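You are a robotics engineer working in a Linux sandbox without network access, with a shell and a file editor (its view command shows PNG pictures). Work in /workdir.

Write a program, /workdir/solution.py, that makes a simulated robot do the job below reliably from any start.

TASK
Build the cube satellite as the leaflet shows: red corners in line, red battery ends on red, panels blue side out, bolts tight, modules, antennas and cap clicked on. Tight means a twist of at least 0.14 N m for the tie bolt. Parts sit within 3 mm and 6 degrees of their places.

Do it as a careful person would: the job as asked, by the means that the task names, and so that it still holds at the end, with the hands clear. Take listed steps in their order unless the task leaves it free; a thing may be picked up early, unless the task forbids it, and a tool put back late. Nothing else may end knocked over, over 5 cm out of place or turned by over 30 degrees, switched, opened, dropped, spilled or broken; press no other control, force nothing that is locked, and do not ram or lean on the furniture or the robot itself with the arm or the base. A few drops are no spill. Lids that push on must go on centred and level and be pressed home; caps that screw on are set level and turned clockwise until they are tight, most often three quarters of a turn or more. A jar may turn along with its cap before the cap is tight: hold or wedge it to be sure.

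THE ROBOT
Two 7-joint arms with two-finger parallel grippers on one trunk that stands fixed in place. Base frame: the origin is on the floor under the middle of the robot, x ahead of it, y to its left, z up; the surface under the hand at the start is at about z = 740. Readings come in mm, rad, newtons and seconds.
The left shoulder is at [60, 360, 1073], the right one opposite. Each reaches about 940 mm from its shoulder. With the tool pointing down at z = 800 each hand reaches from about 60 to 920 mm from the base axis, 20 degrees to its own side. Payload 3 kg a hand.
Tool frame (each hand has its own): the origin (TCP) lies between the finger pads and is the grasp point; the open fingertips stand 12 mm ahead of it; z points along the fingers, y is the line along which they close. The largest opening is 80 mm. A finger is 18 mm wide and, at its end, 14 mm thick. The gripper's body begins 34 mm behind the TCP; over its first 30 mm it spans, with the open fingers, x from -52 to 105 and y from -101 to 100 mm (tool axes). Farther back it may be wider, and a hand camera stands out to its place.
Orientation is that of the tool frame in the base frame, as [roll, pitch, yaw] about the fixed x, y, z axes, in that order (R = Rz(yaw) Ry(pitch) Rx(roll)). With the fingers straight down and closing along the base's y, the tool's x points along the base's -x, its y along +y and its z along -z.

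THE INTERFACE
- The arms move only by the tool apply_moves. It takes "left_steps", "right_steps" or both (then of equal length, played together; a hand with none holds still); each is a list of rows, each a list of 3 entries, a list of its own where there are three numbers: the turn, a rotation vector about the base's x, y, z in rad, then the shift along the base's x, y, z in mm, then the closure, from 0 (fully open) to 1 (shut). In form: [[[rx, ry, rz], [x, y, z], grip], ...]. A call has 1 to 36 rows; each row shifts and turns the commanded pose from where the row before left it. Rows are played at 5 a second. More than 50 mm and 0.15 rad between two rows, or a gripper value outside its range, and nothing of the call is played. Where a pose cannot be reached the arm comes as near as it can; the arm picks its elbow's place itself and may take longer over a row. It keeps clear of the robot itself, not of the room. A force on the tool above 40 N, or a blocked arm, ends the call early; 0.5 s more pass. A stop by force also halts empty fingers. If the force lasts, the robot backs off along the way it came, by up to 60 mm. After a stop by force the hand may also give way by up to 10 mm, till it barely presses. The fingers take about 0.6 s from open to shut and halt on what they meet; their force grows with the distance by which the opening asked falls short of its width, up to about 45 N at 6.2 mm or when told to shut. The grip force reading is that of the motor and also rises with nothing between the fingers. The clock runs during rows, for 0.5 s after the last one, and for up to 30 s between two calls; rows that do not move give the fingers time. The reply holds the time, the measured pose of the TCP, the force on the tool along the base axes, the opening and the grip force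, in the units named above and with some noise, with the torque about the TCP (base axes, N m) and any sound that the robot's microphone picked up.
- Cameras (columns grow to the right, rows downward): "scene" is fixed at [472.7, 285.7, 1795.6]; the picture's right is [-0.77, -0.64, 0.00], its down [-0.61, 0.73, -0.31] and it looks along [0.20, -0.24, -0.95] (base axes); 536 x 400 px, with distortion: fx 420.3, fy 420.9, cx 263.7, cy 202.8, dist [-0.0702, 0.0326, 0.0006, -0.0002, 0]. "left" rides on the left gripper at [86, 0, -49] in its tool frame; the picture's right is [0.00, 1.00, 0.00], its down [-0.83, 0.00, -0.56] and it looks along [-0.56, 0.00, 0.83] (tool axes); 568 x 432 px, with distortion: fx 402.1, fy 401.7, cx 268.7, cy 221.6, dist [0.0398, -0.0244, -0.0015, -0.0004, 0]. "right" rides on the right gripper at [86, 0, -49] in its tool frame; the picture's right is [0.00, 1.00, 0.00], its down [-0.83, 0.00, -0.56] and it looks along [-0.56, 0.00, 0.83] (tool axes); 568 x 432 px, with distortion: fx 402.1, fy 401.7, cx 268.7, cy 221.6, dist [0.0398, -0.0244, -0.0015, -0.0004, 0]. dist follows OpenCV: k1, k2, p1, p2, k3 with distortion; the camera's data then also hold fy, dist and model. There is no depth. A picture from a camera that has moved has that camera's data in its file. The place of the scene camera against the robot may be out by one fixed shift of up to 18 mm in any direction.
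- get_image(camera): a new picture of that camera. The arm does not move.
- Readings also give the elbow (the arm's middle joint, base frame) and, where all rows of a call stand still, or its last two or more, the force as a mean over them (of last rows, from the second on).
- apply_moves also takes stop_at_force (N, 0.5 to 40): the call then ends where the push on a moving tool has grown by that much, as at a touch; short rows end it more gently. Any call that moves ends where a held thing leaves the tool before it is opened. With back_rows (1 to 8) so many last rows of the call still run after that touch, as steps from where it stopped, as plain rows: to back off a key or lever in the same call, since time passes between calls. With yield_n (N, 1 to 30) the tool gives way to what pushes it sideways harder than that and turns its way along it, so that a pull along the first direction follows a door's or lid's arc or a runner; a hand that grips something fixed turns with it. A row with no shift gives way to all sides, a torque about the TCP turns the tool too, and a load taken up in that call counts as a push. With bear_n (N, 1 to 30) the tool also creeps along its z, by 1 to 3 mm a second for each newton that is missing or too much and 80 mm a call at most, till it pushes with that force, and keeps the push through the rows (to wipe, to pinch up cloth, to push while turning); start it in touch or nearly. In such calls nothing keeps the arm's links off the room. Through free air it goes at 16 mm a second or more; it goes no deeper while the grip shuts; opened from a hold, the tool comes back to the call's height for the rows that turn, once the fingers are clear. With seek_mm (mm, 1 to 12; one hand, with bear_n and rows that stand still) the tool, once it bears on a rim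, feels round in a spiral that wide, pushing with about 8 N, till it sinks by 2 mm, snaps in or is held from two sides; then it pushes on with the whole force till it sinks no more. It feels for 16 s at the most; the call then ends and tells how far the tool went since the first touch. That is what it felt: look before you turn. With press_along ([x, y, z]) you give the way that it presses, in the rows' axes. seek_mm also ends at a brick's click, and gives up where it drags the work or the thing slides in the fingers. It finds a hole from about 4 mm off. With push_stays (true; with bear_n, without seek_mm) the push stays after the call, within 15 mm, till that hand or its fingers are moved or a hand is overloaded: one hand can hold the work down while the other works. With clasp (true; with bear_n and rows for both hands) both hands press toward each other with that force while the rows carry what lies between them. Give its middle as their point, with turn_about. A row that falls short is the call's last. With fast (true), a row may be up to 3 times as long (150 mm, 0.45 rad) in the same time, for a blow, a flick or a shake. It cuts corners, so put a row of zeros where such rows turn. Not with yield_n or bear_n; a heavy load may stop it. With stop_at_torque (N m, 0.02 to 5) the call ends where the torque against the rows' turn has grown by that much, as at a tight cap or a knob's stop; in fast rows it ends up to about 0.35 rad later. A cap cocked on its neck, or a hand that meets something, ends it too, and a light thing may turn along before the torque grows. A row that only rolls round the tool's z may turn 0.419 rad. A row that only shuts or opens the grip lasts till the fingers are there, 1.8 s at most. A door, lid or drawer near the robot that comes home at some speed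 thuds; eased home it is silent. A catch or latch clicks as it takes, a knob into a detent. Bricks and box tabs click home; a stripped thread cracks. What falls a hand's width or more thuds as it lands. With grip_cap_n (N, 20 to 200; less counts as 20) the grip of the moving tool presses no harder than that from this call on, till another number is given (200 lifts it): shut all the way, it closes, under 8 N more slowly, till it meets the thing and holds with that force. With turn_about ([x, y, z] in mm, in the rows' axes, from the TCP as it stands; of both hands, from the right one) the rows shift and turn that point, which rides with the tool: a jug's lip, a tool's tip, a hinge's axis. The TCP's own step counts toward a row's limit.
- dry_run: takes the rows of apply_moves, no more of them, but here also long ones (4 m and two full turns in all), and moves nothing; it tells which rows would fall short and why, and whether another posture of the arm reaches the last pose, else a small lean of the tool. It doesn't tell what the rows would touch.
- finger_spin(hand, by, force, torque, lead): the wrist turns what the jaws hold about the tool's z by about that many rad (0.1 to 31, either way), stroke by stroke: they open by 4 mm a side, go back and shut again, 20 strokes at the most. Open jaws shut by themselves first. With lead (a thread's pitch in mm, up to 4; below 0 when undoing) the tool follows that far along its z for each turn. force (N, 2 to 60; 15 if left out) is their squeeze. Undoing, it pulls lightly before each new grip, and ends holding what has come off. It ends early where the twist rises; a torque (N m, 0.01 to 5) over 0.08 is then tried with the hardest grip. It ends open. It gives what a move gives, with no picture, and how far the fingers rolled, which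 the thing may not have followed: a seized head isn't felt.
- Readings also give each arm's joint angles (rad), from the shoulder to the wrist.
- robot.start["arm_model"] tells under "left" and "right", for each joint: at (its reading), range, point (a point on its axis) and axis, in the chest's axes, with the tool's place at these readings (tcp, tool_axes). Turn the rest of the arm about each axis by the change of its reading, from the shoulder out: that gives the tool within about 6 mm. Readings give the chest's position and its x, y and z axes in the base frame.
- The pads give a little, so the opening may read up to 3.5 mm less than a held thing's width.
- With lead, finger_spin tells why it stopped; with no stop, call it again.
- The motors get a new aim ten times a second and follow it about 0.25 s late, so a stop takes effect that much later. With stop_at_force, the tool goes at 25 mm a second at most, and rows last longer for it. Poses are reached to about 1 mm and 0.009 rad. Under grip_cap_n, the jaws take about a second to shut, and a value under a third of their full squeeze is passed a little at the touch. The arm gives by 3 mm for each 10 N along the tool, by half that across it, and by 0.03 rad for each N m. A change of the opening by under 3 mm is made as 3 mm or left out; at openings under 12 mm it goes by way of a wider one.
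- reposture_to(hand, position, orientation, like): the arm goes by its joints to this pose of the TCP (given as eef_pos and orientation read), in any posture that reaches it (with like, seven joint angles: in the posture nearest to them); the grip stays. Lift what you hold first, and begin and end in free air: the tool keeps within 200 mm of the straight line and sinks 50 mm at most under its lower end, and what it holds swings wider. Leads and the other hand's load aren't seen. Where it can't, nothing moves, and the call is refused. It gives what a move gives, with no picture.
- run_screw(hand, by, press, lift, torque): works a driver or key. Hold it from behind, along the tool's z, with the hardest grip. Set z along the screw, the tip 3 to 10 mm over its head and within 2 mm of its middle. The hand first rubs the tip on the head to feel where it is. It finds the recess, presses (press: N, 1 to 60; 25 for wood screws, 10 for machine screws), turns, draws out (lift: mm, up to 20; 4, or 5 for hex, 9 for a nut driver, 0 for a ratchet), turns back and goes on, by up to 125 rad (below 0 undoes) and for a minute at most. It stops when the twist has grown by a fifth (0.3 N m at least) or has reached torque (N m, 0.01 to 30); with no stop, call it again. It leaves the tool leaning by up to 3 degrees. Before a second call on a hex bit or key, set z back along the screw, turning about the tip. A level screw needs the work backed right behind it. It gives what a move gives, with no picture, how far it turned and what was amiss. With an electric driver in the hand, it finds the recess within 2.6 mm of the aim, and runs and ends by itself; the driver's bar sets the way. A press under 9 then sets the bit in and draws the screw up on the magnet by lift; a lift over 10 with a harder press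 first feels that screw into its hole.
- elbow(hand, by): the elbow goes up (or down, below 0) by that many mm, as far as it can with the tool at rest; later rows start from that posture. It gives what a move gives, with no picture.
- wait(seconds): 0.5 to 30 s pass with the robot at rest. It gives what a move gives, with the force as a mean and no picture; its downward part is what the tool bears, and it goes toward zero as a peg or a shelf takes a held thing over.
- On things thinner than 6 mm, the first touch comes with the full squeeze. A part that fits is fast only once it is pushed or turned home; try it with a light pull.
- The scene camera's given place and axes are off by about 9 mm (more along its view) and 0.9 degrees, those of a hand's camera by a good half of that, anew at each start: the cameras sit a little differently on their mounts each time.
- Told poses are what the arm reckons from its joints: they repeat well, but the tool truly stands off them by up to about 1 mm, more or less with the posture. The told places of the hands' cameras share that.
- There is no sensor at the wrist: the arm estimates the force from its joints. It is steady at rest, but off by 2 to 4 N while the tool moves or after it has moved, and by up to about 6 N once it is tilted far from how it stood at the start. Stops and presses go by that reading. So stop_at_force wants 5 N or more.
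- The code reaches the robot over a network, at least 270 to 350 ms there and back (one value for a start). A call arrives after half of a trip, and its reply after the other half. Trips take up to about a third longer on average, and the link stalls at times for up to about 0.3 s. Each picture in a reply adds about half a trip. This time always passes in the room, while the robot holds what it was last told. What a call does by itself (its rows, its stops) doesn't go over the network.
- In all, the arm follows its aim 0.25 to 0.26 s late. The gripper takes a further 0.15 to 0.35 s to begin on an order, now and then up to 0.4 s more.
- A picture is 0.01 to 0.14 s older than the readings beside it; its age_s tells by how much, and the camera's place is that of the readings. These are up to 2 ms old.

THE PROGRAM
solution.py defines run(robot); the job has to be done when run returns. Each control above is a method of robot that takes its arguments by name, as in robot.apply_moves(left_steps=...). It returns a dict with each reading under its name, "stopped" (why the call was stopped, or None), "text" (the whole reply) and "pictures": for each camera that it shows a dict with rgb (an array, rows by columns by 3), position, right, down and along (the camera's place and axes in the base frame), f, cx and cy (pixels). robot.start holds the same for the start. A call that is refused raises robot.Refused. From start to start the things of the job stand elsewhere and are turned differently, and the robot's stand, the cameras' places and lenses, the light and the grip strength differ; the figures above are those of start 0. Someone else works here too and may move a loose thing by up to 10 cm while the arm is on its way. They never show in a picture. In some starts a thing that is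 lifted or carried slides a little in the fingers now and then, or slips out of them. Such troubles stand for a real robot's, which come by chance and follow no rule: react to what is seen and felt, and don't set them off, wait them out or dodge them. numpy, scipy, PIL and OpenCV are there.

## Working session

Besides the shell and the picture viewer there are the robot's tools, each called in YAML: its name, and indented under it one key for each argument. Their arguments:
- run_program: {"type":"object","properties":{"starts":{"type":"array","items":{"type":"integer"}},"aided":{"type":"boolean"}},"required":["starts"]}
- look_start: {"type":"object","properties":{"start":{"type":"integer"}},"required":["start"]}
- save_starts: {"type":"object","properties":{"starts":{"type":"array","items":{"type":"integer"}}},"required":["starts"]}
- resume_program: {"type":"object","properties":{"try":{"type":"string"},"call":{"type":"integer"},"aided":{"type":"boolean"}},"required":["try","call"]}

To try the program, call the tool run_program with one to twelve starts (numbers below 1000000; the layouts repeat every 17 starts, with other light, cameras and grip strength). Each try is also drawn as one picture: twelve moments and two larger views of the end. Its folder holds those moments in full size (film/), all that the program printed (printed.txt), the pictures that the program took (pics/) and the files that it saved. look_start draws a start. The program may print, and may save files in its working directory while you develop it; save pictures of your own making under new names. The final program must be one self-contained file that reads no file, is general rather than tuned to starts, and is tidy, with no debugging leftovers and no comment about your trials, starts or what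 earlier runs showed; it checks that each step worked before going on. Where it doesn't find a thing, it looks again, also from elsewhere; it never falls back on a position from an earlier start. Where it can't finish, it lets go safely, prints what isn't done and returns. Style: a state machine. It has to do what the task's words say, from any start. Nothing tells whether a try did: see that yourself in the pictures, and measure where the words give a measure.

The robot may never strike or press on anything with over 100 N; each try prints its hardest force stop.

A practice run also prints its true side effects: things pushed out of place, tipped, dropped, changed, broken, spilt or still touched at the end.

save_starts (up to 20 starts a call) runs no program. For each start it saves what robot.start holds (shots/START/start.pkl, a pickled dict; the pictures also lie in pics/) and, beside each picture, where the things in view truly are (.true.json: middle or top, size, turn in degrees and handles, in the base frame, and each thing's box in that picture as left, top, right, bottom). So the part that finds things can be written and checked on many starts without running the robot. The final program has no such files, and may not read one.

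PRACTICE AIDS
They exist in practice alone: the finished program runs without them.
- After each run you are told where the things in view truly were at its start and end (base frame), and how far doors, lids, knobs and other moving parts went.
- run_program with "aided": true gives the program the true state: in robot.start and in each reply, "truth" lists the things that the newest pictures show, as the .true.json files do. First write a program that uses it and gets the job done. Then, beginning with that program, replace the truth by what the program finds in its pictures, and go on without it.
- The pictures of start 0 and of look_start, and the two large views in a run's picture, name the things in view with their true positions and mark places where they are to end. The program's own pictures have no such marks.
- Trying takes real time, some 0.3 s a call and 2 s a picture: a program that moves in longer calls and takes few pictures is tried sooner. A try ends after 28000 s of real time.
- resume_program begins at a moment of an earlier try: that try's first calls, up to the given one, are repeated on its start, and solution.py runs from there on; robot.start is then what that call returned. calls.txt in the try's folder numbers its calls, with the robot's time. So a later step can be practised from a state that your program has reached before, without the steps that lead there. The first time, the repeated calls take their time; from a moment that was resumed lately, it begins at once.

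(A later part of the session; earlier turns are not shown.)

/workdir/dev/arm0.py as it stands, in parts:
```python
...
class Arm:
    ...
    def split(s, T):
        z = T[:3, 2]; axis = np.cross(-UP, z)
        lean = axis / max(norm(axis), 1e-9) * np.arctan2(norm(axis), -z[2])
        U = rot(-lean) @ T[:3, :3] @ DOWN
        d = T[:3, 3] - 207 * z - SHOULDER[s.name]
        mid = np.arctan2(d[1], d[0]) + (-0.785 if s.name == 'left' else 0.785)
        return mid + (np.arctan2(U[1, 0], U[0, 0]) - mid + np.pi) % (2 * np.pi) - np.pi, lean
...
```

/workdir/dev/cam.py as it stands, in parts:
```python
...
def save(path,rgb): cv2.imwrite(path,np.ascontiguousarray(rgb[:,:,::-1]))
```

```bash
cd /workdir; cat > dev/sheet.py <<'E'
import sys,glob,os,json
from PIL import Image, ImageDraw
run,lo,hi,out=sys.argv[1],int(sys.argv[2]),int(sys.argv[3]),sys.argv[4]
fs=[f for f in sorted(glob.glob(f'/workdir/runs/{run}/pics/*.png')) if lo<=int(os.path.basename(f)[:3])<=hi and 'scene' not in f]
cols=int(sys.argv[5]) if len(sys.argv)>5 else 10
W=1700//cols; H=W*432//568
im=Image.new('RGB',(W*cols,H*((len(fs)+cols-1)//cols)))
for i,f in enumerate(fs):
    p=Image.open(f).convert('RGB').resize((W,H),Image.LANCZOS)
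    ImageDraw.Draw(p).text((3,3),os.path.basename(f)[:5],fill=(255,0,255))
    im.paste(p,((i%cols)*W,(i//cols)*H))
im.save(out); print(len(fs))
E
python3 dev/sheet.py 039_start204 70 999 tmp/s204.png 11; python3 dev/sheet.py 039_start209 70 999 tmp/s209.png 11
for s in 201 202 203 204 205 206 207 208 209 210; do python3 - $s <<'E'
import sys
s=sys.argv[1]
L=[l.split() for l in open(f'/workdir/runs/039_start{s}/calls.txt')]
k=''.join({'apply_moves':'m','get_image':'I','dry_run':'|','finger_spin':'S','reposture_to':'R'}.get(l[3],'?') for l in L)
print(s,[len(x) for x in k.split('|')])
E
done
```

```text
115
102
201 [50, 17, 18, 15, 18, 17, 30, 16, 20, 25, 16, 24, 22, 23, 16, 19, 20, 19, 57, 21, 22, 27]
202 [52, 16, 18, 16, 18, 16, 29, 16, 38, 25, 16, 24, 22, 23, 16, 19, 20, 19, 59, 21, 21, 28]
203 [52, 16, 18, 16, 18, 16, 27, 16, 20, 25, 16, 24, 22, 23, 16, 19, 20, 19, 60, 21, 30, 28]
204 [52, 20, 18, 15, 26, 16, 22, 21, 16, 20, 17, 16, 24, 16, 26, 22, 23, 20, 15, 19, 19, 20, 19, 64, 21, 32, 20]
205 [62, 16, 18, 6, 16, 19, 16, 19, 16, 28, 25, 16, 24, 22, 23, 16, 19, 20, 19, 58, 20, 34, 20]
206 [50, 16, 18, 16, 18, 16, 27, 16, 28, 25, 16, 24, 22, 23, 16, 19, 20, 19, 61, 20, 31, 29]
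207 [50, 16, 18, 15, 18, 16, 29, 16, 30, 25, 16, 24, 22, 23, 16, 19, 20, 19, 60, 20, 23, 34]
208 [54, 17, 18, 15, 18, 16, 27, 17, 27, 25, 16, 24, 22, 23, 16, 19, 20, 19, 58, 20, 30, 35]
209 [50, 9, 16, 18, 16, 18, 17, 26, 16, 22, 25, 16, 24, 22, 27, 16, 19, 20, 19, 58, 21, 15, 19, 23, 16, 21]
210 [50, 17, 18, 16, 18, 16, 11, 18, 17, 19, 25, 16, 24, 15, 44, 6, 19, 0, 40, 22, 23, 16, 19, 20, 19, 60, 309]
```

View /workdir/tmp/s204.png

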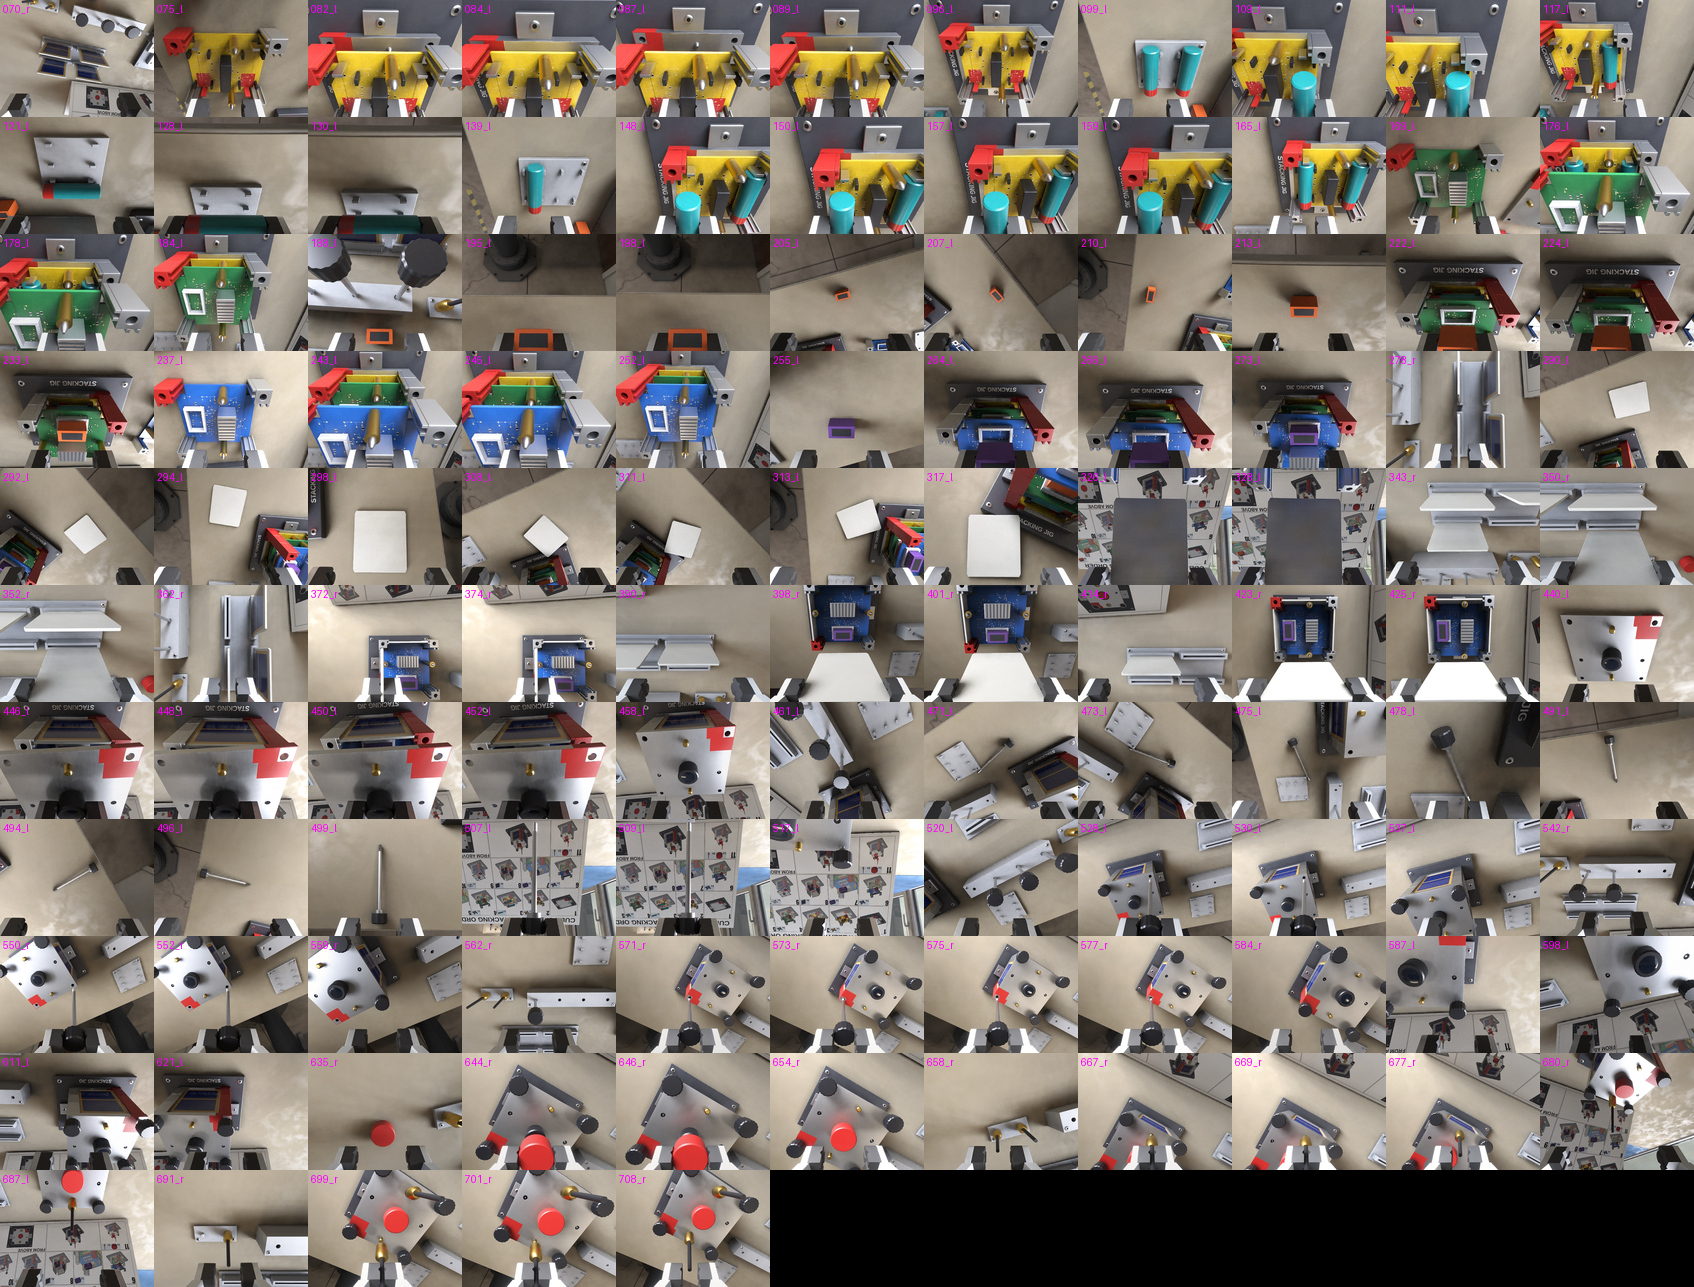

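View /workdir/tmp/s209.png

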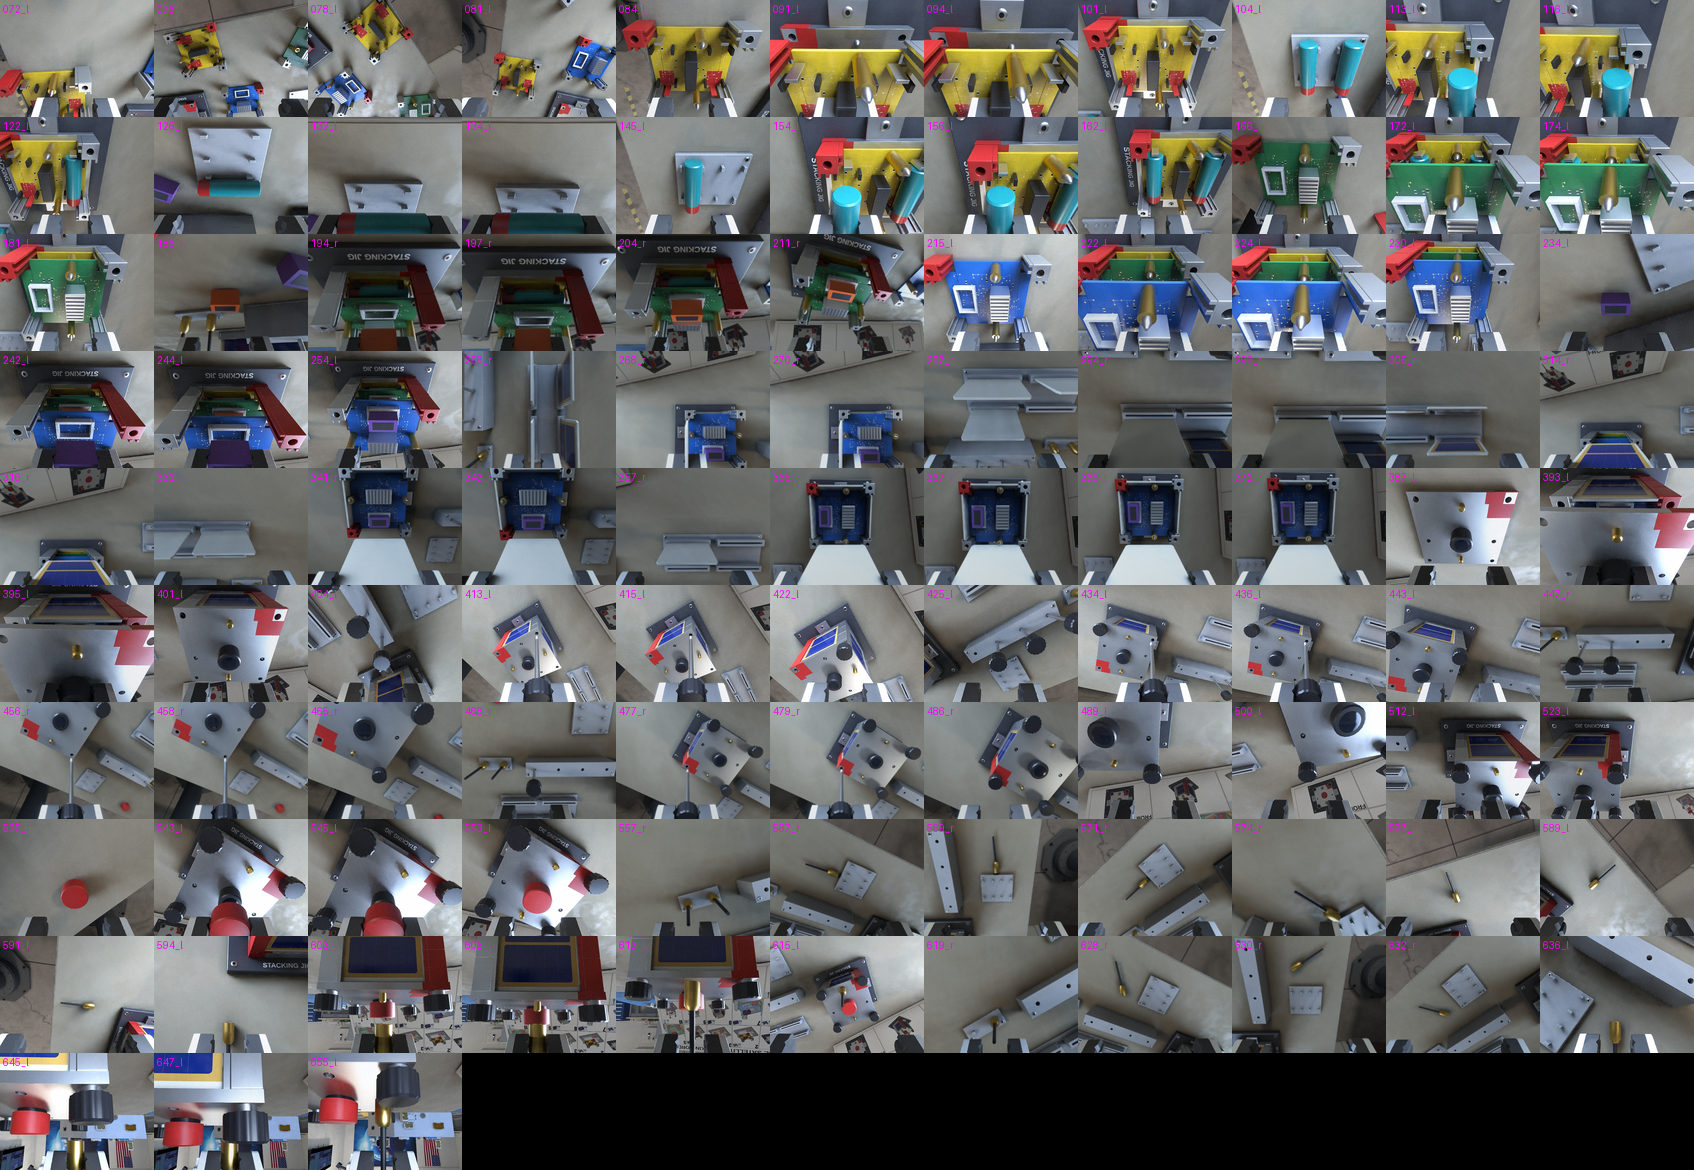

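```bash
cd /workdir; python3 dev/sheet.py 039_start210 180 660 tmp/s210.png 11; python3 dev/sheet.py 039_start205 85 200 tmp/s205.png 11; python3 - <<'E'
from PIL import Image
import glob
a=Image.open('tmp/s210.png'); b=Image.open('tmp/s205.png')
im=Image.new('RGB',(a.width,a.height+b.height+20)); im.paste(a,(0,0)); im.paste(b,(0,a.height+20)); im.save('tmp/s2.png')
f=Image.open('runs/039_start209/film.png').convert('RGB')
im=Image.new('RGB',(1280+568,1000)); im.paste(f,(0,0))
im.paste(Image.open('runs/039_start209/pics/615_left.png'),(1280,0)); im.paste(Image.open('runs/039_start209/pics/645_left.png'),(1280,440)); im.save('tmp/e209.png')
E
```

```text
85
21
```

View /workdir/tmp/s2.png

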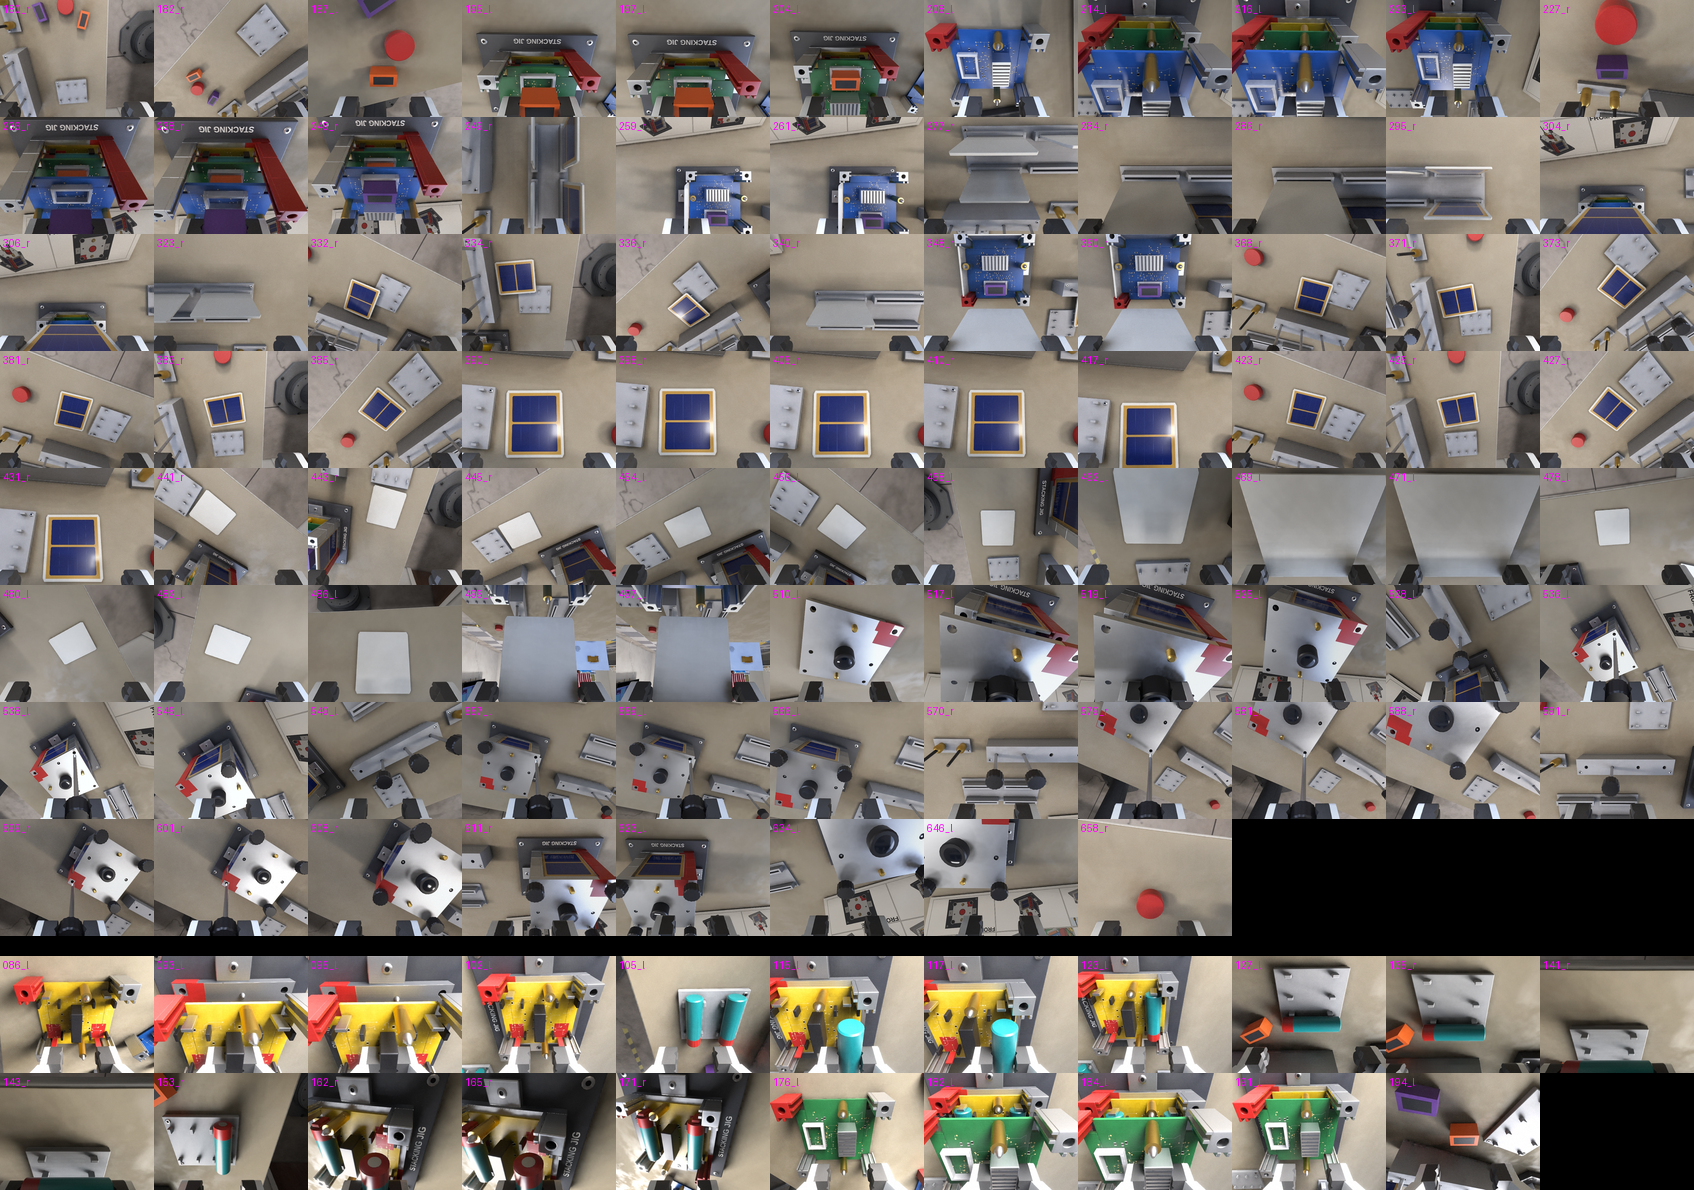

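View /workdir/tmp/e209.png

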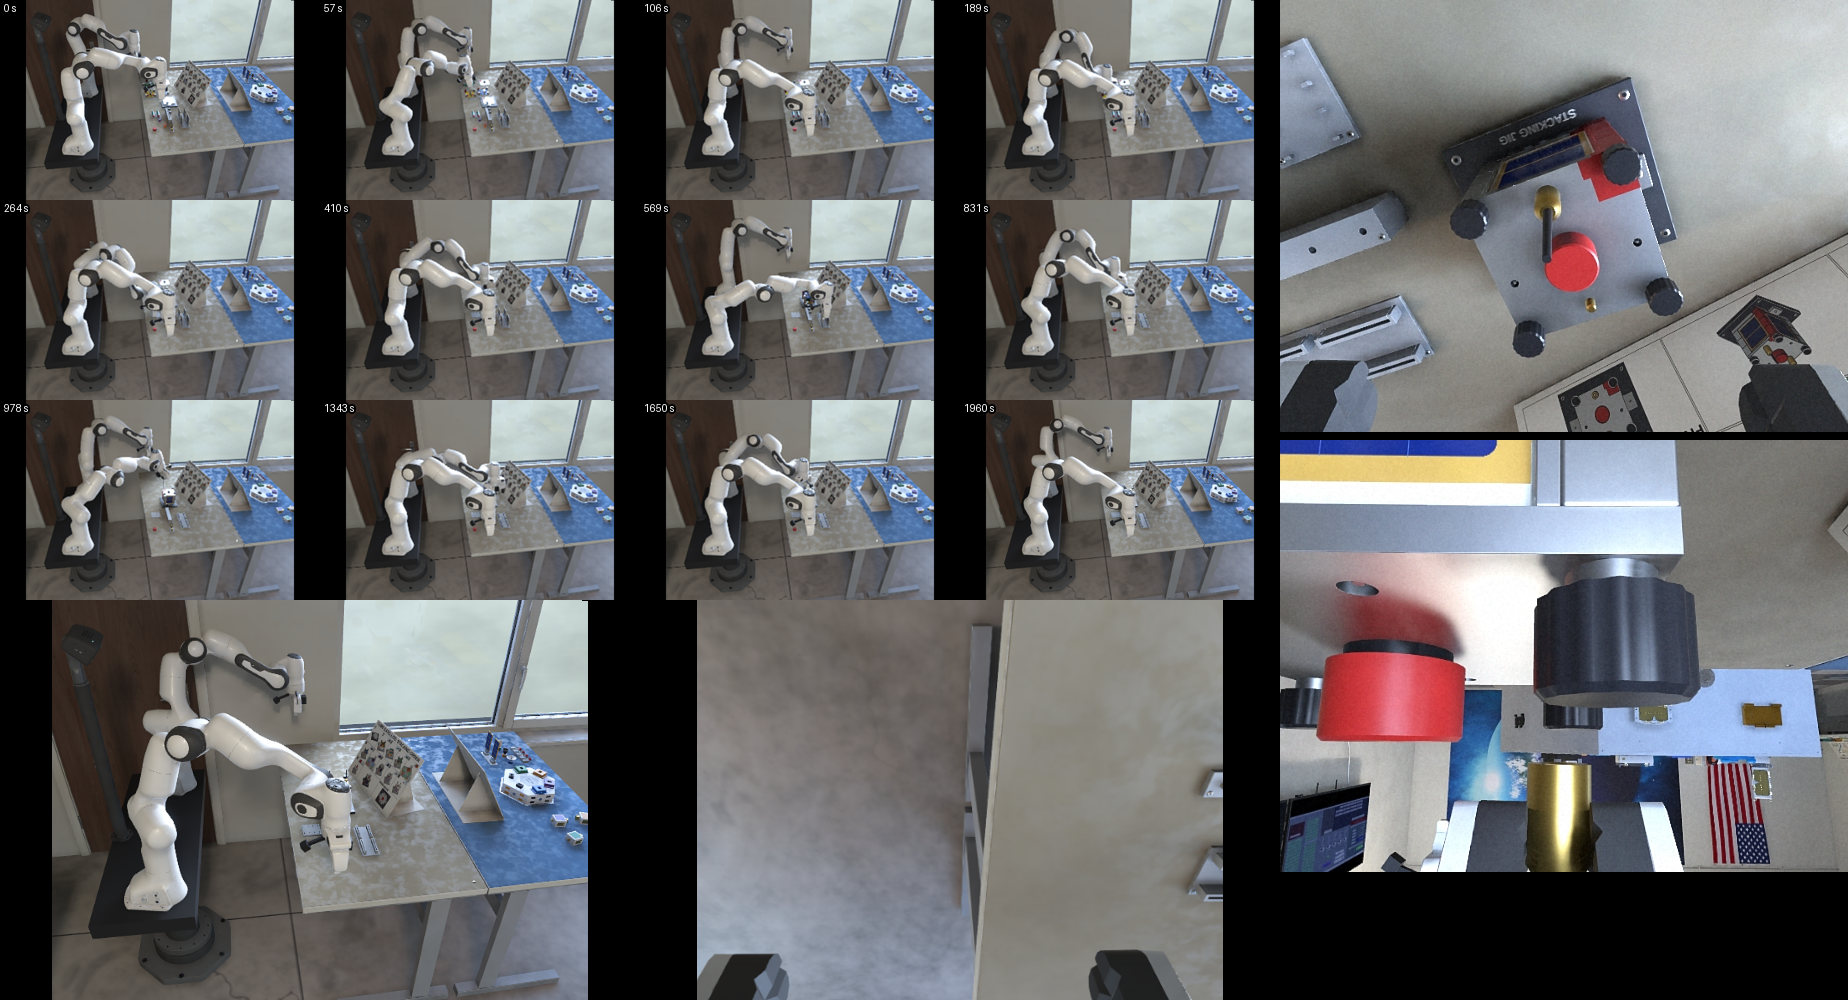

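```bash
cd /workdir; python3 - <<'E'
L=[l.split() for l in open('/workdir/runs/039_start210/calls.txt')]
prev=0
out=[]
for l in L:
    n,t=int(l[0]),float(l[1])
    if 285<=n<=455: out.append(f"{n}:{ {'apply_moves':'m','get_image':'IMG','dry_run':'DRY'}.get(l[3],l[3])}{t-prev:.1f}")
    prev=t
print(' '.join(out))
E
sed -n 305,322p src/h_job.py; cat dev/hooks.py | head -120; cat dev/drop2.py
```

```text
285:m3.9 286:m2.9 287:m1.6 288:m6.5 289:IMG0.4 290:m3.4 291:IMG0.3 292:m5.3 293:IMG0.3 294:DRY30.5 295:m7.5 296:IMG0.3 297:m1.6 298:m2.7 299:m2.4 300:m1.2 301:m3.7 302:m4.4 303:m2.3 304:IMG0.4 305:m1.4 306:IMG0.3 307:m2.7 308:m2.4 309:m3.3 310:m1.6 311:m1.6 312:m1.4 313:m4.9 314:m4.9 315:m1.7 316:m1.8 317:m8.5 318:m2.8 319:m1.8 320:m1.4 321:m2.1 322:m2.6 323:IMG0.4 324:m3.4 325:IMG0.3 326:m5.3 327:IMG0.2 328:m34.0 329:m3.0 330:m2.2 331:m1.4 332:m2.1 333:m2.6 334:IMG0.3 335:m3.4 336:IMG0.4 337:m5.3 338:IMG0.3 339:DRY28.5 340:m8.1 341:m1.0 342:IMG0.3 343:m1.8 344:m1.6 345:m1.6 346:DRY0.4 347:m1.4 348:m1.7 349:m1.5 350:IMG0.3 351:m1.7 352:m2.0 353:m1.7 354:m1.3 355:m1.6 356:m1.5 357:IMG0.4 358:m1.7 359:m1.8 360:m1.6 361:m1.8 362:IMG0.3 363:m1.8 364:m1.9 365:m1.7 366:DRY0.4 367:DRY0.4 368:m1.4 369:IMG0.4 370:m1.7 371:m2.7 372:m1.6 373:m6.9 374:IMG0.3 375:m3.4 376:IMG0.3 377:m5.3 378:IMG0.4 379:m27.3 380:m1.2 381:IMG0.3 382:m1.7 383:m2.4 384:m2.3 385:m1.9 386:m1.2 387:m1.5 388:m6.0 389:m1.6 390:m4.9 391:IMG0.4 392:m3.4 393:IMG0.3 394:m5.3 395:IMG0.3 396:m29.7 397:m5.8 398:m3.0 399:m1.8 400:m1.4 401:m2.0 402:m3.1 403:IMG0.3 404:m3.5 405:IMG0.3 406:m5.2 407:IMG0.4 408:DRY30.5 409:m2.5 410:IMG0.3 411:m1.7 412:m2.5 413:m2.3 414:m2.2 415:m1.2 416:m4.1 417:IMG0.2 418:m1.5 419:IMG0.3 420:m2.0 421:m1.9 422:m1.5 423:m1.6 424:m1.4 425:m2.9 426:IMG0.3 427:m3.4 428:IMG0.4 429:m5.2 430:IMG0.3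 431:DRY16.7 432:m4.2 433:IMG0.3 434:m1.7 435:m2.4 436:m2.1 437:m2.4 438:m1.3 439:m1.4 440:m5.9 441:m2.9 442:IMG0.3 443:m1.6 444:IMG0.3 445:m3.8 446:m2.4 447:m3.2 448:m1.9 449:m1.6 450:m1.4 451:m5.3 452:m4.8 453:m1.7 454:m1.8 455:DRY0.4
        part, holder, scene = self.part, self.world.holder_of(self.part), self.world.scene(self.part)
        seat = holder.seat_of(part) if holder else None
        if seat is not None:
            error = self.world.anchor(picture, holder)
            fit = track([picture], part.shape, seat, scene, holder.play, pose(seat[:3, 3], holder.pose[:3, :3]))
            return shifted(fit.pose if confirms(fit, part.shape, seat, 7) else seat, error)
        fit = track([picture], part.shape, part.pose, scene, CLOSE_UP)
        if not confirms(fit, part.shape, part.pose):
            part.pose = None
            raise Mishap(f'the {part.name} is not where it was')
        return fit.pose

    def pick(self):
        arm, part, hand, grip = self.arm, self.part, self.move.hand, self.move.grip
        back = unit(UP - hand[2, 1] * hand[:3, 1])  # Upward, but square to the line on which the jaws close.
        arm.move(shifted(hand, back * (HOVER - 8)), step=10)
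        touched = arm.move(shifted(hand, back * 3 * grip.thin), step=5, force=TOUCH + 1)
        if grip.thin and not touched:


# ---- development hooks
import pickle, time, traceback, sys
np.set_printoptions(precision=2, suppress=True, linewidth=220)
OUT = open(DEV.get('out', 'out.txt'), 'w'); T00 = time.time(); NOW = dict(t=0, call=0, truth=[], job=None); FITS = []; LOOKS = []
def P(*a): print(*a, file=OUT, flush=True)
def ps(T): return 'None' if T is None else '(%.1f %.1f %.1f y%.1f t%.1f)' % (*T[:3, 3], yaw_of(T), tilt_of(T))
def hs(T): return '(%.1f %.1f %.1f y%.0f l%.0f)' % (*T[:3, 3], np.degrees(np.arctan2(-T[1, 0] - T[0, 1], T[1, 1] - T[0, 0])), (180 - tilt_of(T)) * -np.sign(T[2, 0] * -1 or 1))
def name_of(shape):
    w = NOW['job'].world
    for t in w.things:
        if t.shape is shape: return t.name
        if getattr(t, 'full', None) is shape: return t.name + '+'
class Spy:
    def __init__(s, robot): s.robot, s.start, s.Refused = robot, robot.start, robot.Refused
    def __getattr__(s, name):
        def f(**kw):
            NOW['call'] += 1
            r = getattr(s.robot, name)(**kw)
            NOW['t'] = r.get('time', NOW['t']) or NOW['t']
            t = r.get('truth')
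            if t: NOW['truth'] = t.get('things', []) if isinstance(t, dict) else t
            extra = [l[:150] for l in r['text'].split('\n') if not l.startswith(('left_', 'right_', 'time', 'chest')) and 'joints allow' not in l and l.strip()]
            if name in ('apply_moves', 'finger_spin'):
                h = kw.get('hand') or ('left' if 'left_steps' in kw else 'right')
                T = pose(r[h + '_eef_pos'] + NOW['job'].hands.arms[h == 'right'].bias, Rotation.from_euler('xyz', r[h + '_orientation']).as_matrix())
                P('      #%d %s n%d%s %s gap %.1f gf %.0f F %s' % (NOW['call'], h[0], len(kw.get(h + '_steps', [])), ' f%g' % kw['stop_at_force'] if 'stop_at_force' in kw else '', hs(T), r[h + '_finger_gap'], r[h + '_gripper_force'], np.round(r[h + '_contact_force']).astype(int).tolist()), *(['q', np.round(r[h + '_joint angles'], 1)] if len(kw.get(h + '_steps', [])) > 12 else []), *extra)
            elif name == 'reposture_to': P('      #%d REPOSTURE' % NOW['call'], r[kw['hand'] + '_joint angles']); NOW.setdefault('mishaps', []).append('unwind')
            elif name == 'dry_run' and 'every row' not in r['text']: P('      #%d dry' % NOW['call'], r['text'][:200])
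            return r
        return f
_look = Arm.look
def look(s):
    p = _look(s); p.info = dict(call=NOW['call'], side=s.side, hand=p.hand, gain=s.gain, gap=s.gap)
    LOOKS.append(dict(p.info, camera=p.camera)); P('      #%d look %s %s' % (NOW['call'], s.side[0], hs(p.hand))); return p
Arm.look = look
DEPTH = [0]
def logged(name):
    inner = globals()[name]
    def f(pictures, shape, where, scene, *a, **kw):
        DEPTH[0] += 1; t = time.process_time()
        try: r = inner(pictures, shape, where, scene, *a, **kw)
        finally: DEPTH[0] -= 1
        if not DEPTH[0] and pictures:
            fits = r if name == 'search' else [r]
            if name != 'refine' or DEV.get('refine'):
                for g in fits[:2]: P('    [%d] %s %s %s e%.2f c%.2f n%d%s %.1fs' % (len(FITS), name, name_of(shape), ps(g.pose), g.edges, g.colour, g.count, '' if name == 'search' else ' d%s' % (g.pose[:3, 3] - where[:3, 3]).round(1), time.process_time() - t))
            FITS.append(dict(f=name, pics=[dict(getattr(p, 'info', {}), camera=p.camera) for p in pictures], shape=name_of(shape), where=where, scene=[(name_of(s), T) for s, T in scene], a=a, kw=kw, fits=[tuple(g) for g in fits[:3]]))
        return r
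    globals()[name] = f
for _n in ('track', 'search', 'refine'): logged(_n)
_in_fingers = in_fingers
def in_fingers(pictures, shape, expected, scene):
    DEPTH[0] += 1; t = time.process_time(); r = _in_fingers(pictures, shape, expected, scene); DEPTH[0] -= 1
    g = judge(pictures, shape, r, []); h = pictures[0].hand; c = unit(h[:3, 1] * (1, 1, 0)); fr = pose(h[:3, 3], np.transpose([np.cross(c, UP), c, UP])); L = inv(fr) @ r @ inv(expected) @ fr
    P('    [%d] track %s inhand d%s a%s e%.2f n%d %.1fs' % (len(FITS), name_of(shape), L[:3, 3].round(1), np.degrees(turn_of(L[:3, :3])).round(1), g.edges, g.count, time.process_time() - t))
    FITS.append(dict(f='track', pics=[dict(p.info, camera=p.camera, hand=p.hand) for p in pictures], shape=name_of(shape), where=expected, scene=[], fits=[tuple(g)])); return r
SNAPS = {}; AK = 'mount bias gain parked aim opening shoulder home first_joints'.split()
def snapshot(s):
    w = s.world
    return pickle.loads(pickle.dumps(dict(call=NOW['call'], area=w.area, things=[(t.pose, t.last_seen, w.places.index(t.place) if t.place else None, t.fast, t.screwed_in) for t in w.things], todo=[w.places.index(p) for p in s.todo],
                arms=[{k: getattr(a, k) for k in AK} for a in s.hands.arms], arm=s.hands.arms.index(s.hands.arm))))
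def restore(s, d):
    w = s.world; w.calibrated = True; w.area = d.get('area'); NOW['call'] = d['call']; s.todo = [w.places[i] for i in d['todo']]; s.hands.arm = s.hands.arms[d['arm']]
    for t, (t.pose, t.last_seen, i, t.fast, t.screwed_in) in ((t, v) for t, v in zip(w.things, d['things'])): t.place = None if i is None else w.places[i]
    for a, v in zip(s.hands.arms, d['arms']): a.__dict__.update(v); a.read(a.robot.start); a.aim = a.pose
    if w.area is None: w.mark_area()
    w.area = np.array([w.area.reshape(-1, 2).min(0), w.area.reshape(-1, 2).max(0)])
    if DEV.get('only'): s.todo = [w.places[i] for i in DEV['only']]
    if DEV.get('rehost'): DEV['rehost'](s)
    s.find_jig = s.choose
_step = Job.step
def step(s, state):
    P('%s t%.0f cpu%.0f rt%.0f tries %g' % (state.__name__.upper(), NOW['t'], time.process_time(), time.time() - T00, s.tries), s.part.name if s.part else '')
    if state == s.tighten and DEV.get('notight'):
        skip = [b for b in s.loose_bolts if DEV['notight'] != 2 or b.pose[0, 3] < 800 or b.pose[1, 3] > 80]
        for b in skip: b.fast = True; b.seen_at(shifted(b.pose, 4 * UP))
        if skip: return s.choose
    before = s.mishap; nxt = _step(s, state); n = state.__name__
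    if s.mishap is not before: P('  !! MISHAP', type(s.mishap).__name__, s.mishap); NOW.setdefault('mishaps', []).append('%s:%s' % (s.part.name if s.part else '', str(s.mishap)[:45]))
    if n == 'calibrate':
        for a in s.hands.arms: P('  mount', a.side, a.mount[:3, 3] - MOUNT[:3, 3], 1000 * turn_of(MOUNT[:3, :3].T @ a.mount[:3, :3]), 'jig', ps(s.world.jig.pose), 'bias', a.bias)
    if n == 'take_stock':
        for t in s.world.things: P('  ', t.name, ps(t.pose))
        if DEV.get('only'):
            s.todo = [p for i, p in enumerate(s.world.places) if i in DEV['only']]
            if DEV.get('rehost'): DEV['rehost'](s)
    if nxt == s.approach: m = s.move; P('  plan', s.part.name, ps(s.part.pose), m.arm.side, 'cost %.1f' % m.cost, 'w', m.grip.width, 'pick', hs(m.hand), 'put', hs(m.place.above(m.place.release) @ m.spin @ inv(s.part.pose) @ m.hand), 'to', ps(m.place.pose), 'FINAL' if m.place in s.todo else 'RELAY')
    if n in ('pick', 'align') and s.held is not None: P('  held', ps(s.arm.pose @ s.held), 'in hand', (s.held @ np.append(s.part.shape.centre, 1))[:3], 'feeler', s.feeler)
    if n == 'drag': P('  dragged to', s.part.last_seen)
    if n == 'seat': P('  seat ->', getattr(nxt, '__name__', None))
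    if n == 'lower' and s.held is not None:
        P('  lowered', 'BLOCKED' if nxt != s.release else 'in', 'h %.1f' % (s.arm.pose[2, 3] - s.hand_at(0)[2, 3]))
        if nxt != s.release: b = NOW.setdefault('blocked', {}); k = s.part.name.split()[0]; b[k] = b.get(k, 0) + 1
    if n in ('check', 'locate', 'tighten') and s.part.pose is not None:
        pl = s.part.place or (s.move.place if s.move else None)
        P('  rests', ps(s.part.pose), *(('vs seat', *[np.round(v, 1) for v in s.part.kind.apart(s.part.pose, pl.pose)]) if pl else ()), 'fast', s.part.fast)
    if n in ('approach', 'align', 'check', 'locate') and s.part.last_seen is not None:
        c = s.part.last_seen if s.held is None else placed(s.arm.pose @ s.held, s.part.shape.centre)
        l = [t for t in NOW['truth'] if s.part.name.split()[0] in t['name']]
        if l: t = min(l, key=lambda t: norm(t['centre'] - c)); P('  truth', t['centre'], t['yaw'], t['tilt'], 'mine', c.round(1))
    if n in ('choose', 'finish') and DEV.get('save', True): pickle.dump(FITS, open('fits.pkl', 'wb')); pickle.dump(SNAPS, open('snaps.pkl', 'wb'))
    if nxt == s.choose and s.held is None: SNAPS[NOW['call']] = snapshot(s); P('  snap', NOW['call'])
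    if DEV.get('after'): nxt = DEV['after'](s, n, nxt)
    return nxt
Job.step = step
def run(robot):
    spy = Spy(robot)
    if 'snap' in DEV:
        spy.start = dict(robot.wait(seconds=0.5), pictures={h: dict(rgb=np.ones((2, 2, 3))) for h in ('left', 'right')}, arm_model={h: dict(point=[[0, 0, 0]]) for h in ('left', 'right')}); spy.start['chest position'] = [0, 0, 0]
    job = NOW['job'] = Job(spy)
    if 'snap' in DEV: restore(job, pickle.loads(DEV['snap'])); NOW['call'] += 1
    try: job.run()
    except Exception: P(traceback.format_exc()); print('CRASH', traceback.format_exc()[-300:])
    if DEV.get('save', True): pickle.dump(FITS, open('fits.pkl', 'wb'))
    if DEV.get('save', True): pickle.dump(dict(looks=LOOKS, things=[(t.name, t.pose) for t in job.world.things]), open('looks.pkl', 'wb'))
    print('t%.0f rt%.0f' % (NOW['t'], time.time() - T00), 'blocked', NOW.get('blocked'), '| mishaps', dict(__import__('collections').Counter(NOW.get('mishaps', []))))
def forced(s, n, nxt):
    if n == 'give_up' and s.todo and DEV.get('skip', True):
        NOW.setdefault('mishaps', []).append('SKIPPED ' + s.todo[0].kind.name); s.part.place = s.todo.pop(0); s.part.fast = True; s.tries = 0; s.held = None
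        if s.part.pose is None: s.part.last_seen = None
        return s.choose
    if n == 'pick' and s.held is not None and not getattr(s.part, 'dropped', 0):
        s.part.dropped = 1
        rng = NOW.setdefault('rng', np.random.default_rng(int(abs(s.arm.mount[0, 3]) * 1e4) + DEV.get('seed', 0)))
        if rng.random() < DEV['p'].get(s.part.name, 0): NOW['fuse'] = int(rng.integers(*DEV.get('rows', (4, 42))))
    if n == 'align': NOW['fuse'] = None
    return nxt
_call = Arm.call
def call(arm, control, **kw):
    rows = kw.get(arm.side + '_steps')
    if control == 'apply_moves' and NOW.get('fuse') is not None:
        if NOW['fuse'] < len(rows):
            s = NOW['job']; k = NOW['fuse']; NOW['fuse'] = None; rows = rows[:k + 2]
            for r in rows[k:]: r[2] = 1 - min(s.move.grip.width + 12, OPEN) / OPEN
            _call(arm, control, **{arm.side + '_steps': rows}); arm.aim = arm.pose; arm.jaws(min(s.move.grip.width + 12, OPEN)); arm.opening = 0
            P('  FORCED DROP', ps(arm.pose @ s.held)); raise Slip('forced')
        NOW['fuse'] -= len(rows)
    _call(arm, control, **kw)
Arm.call = call
```

```bash
cd /workdir; python3 dev/sheet.py 039_start210 368 446 tmp/s210b.png 4
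```

```text
18
```

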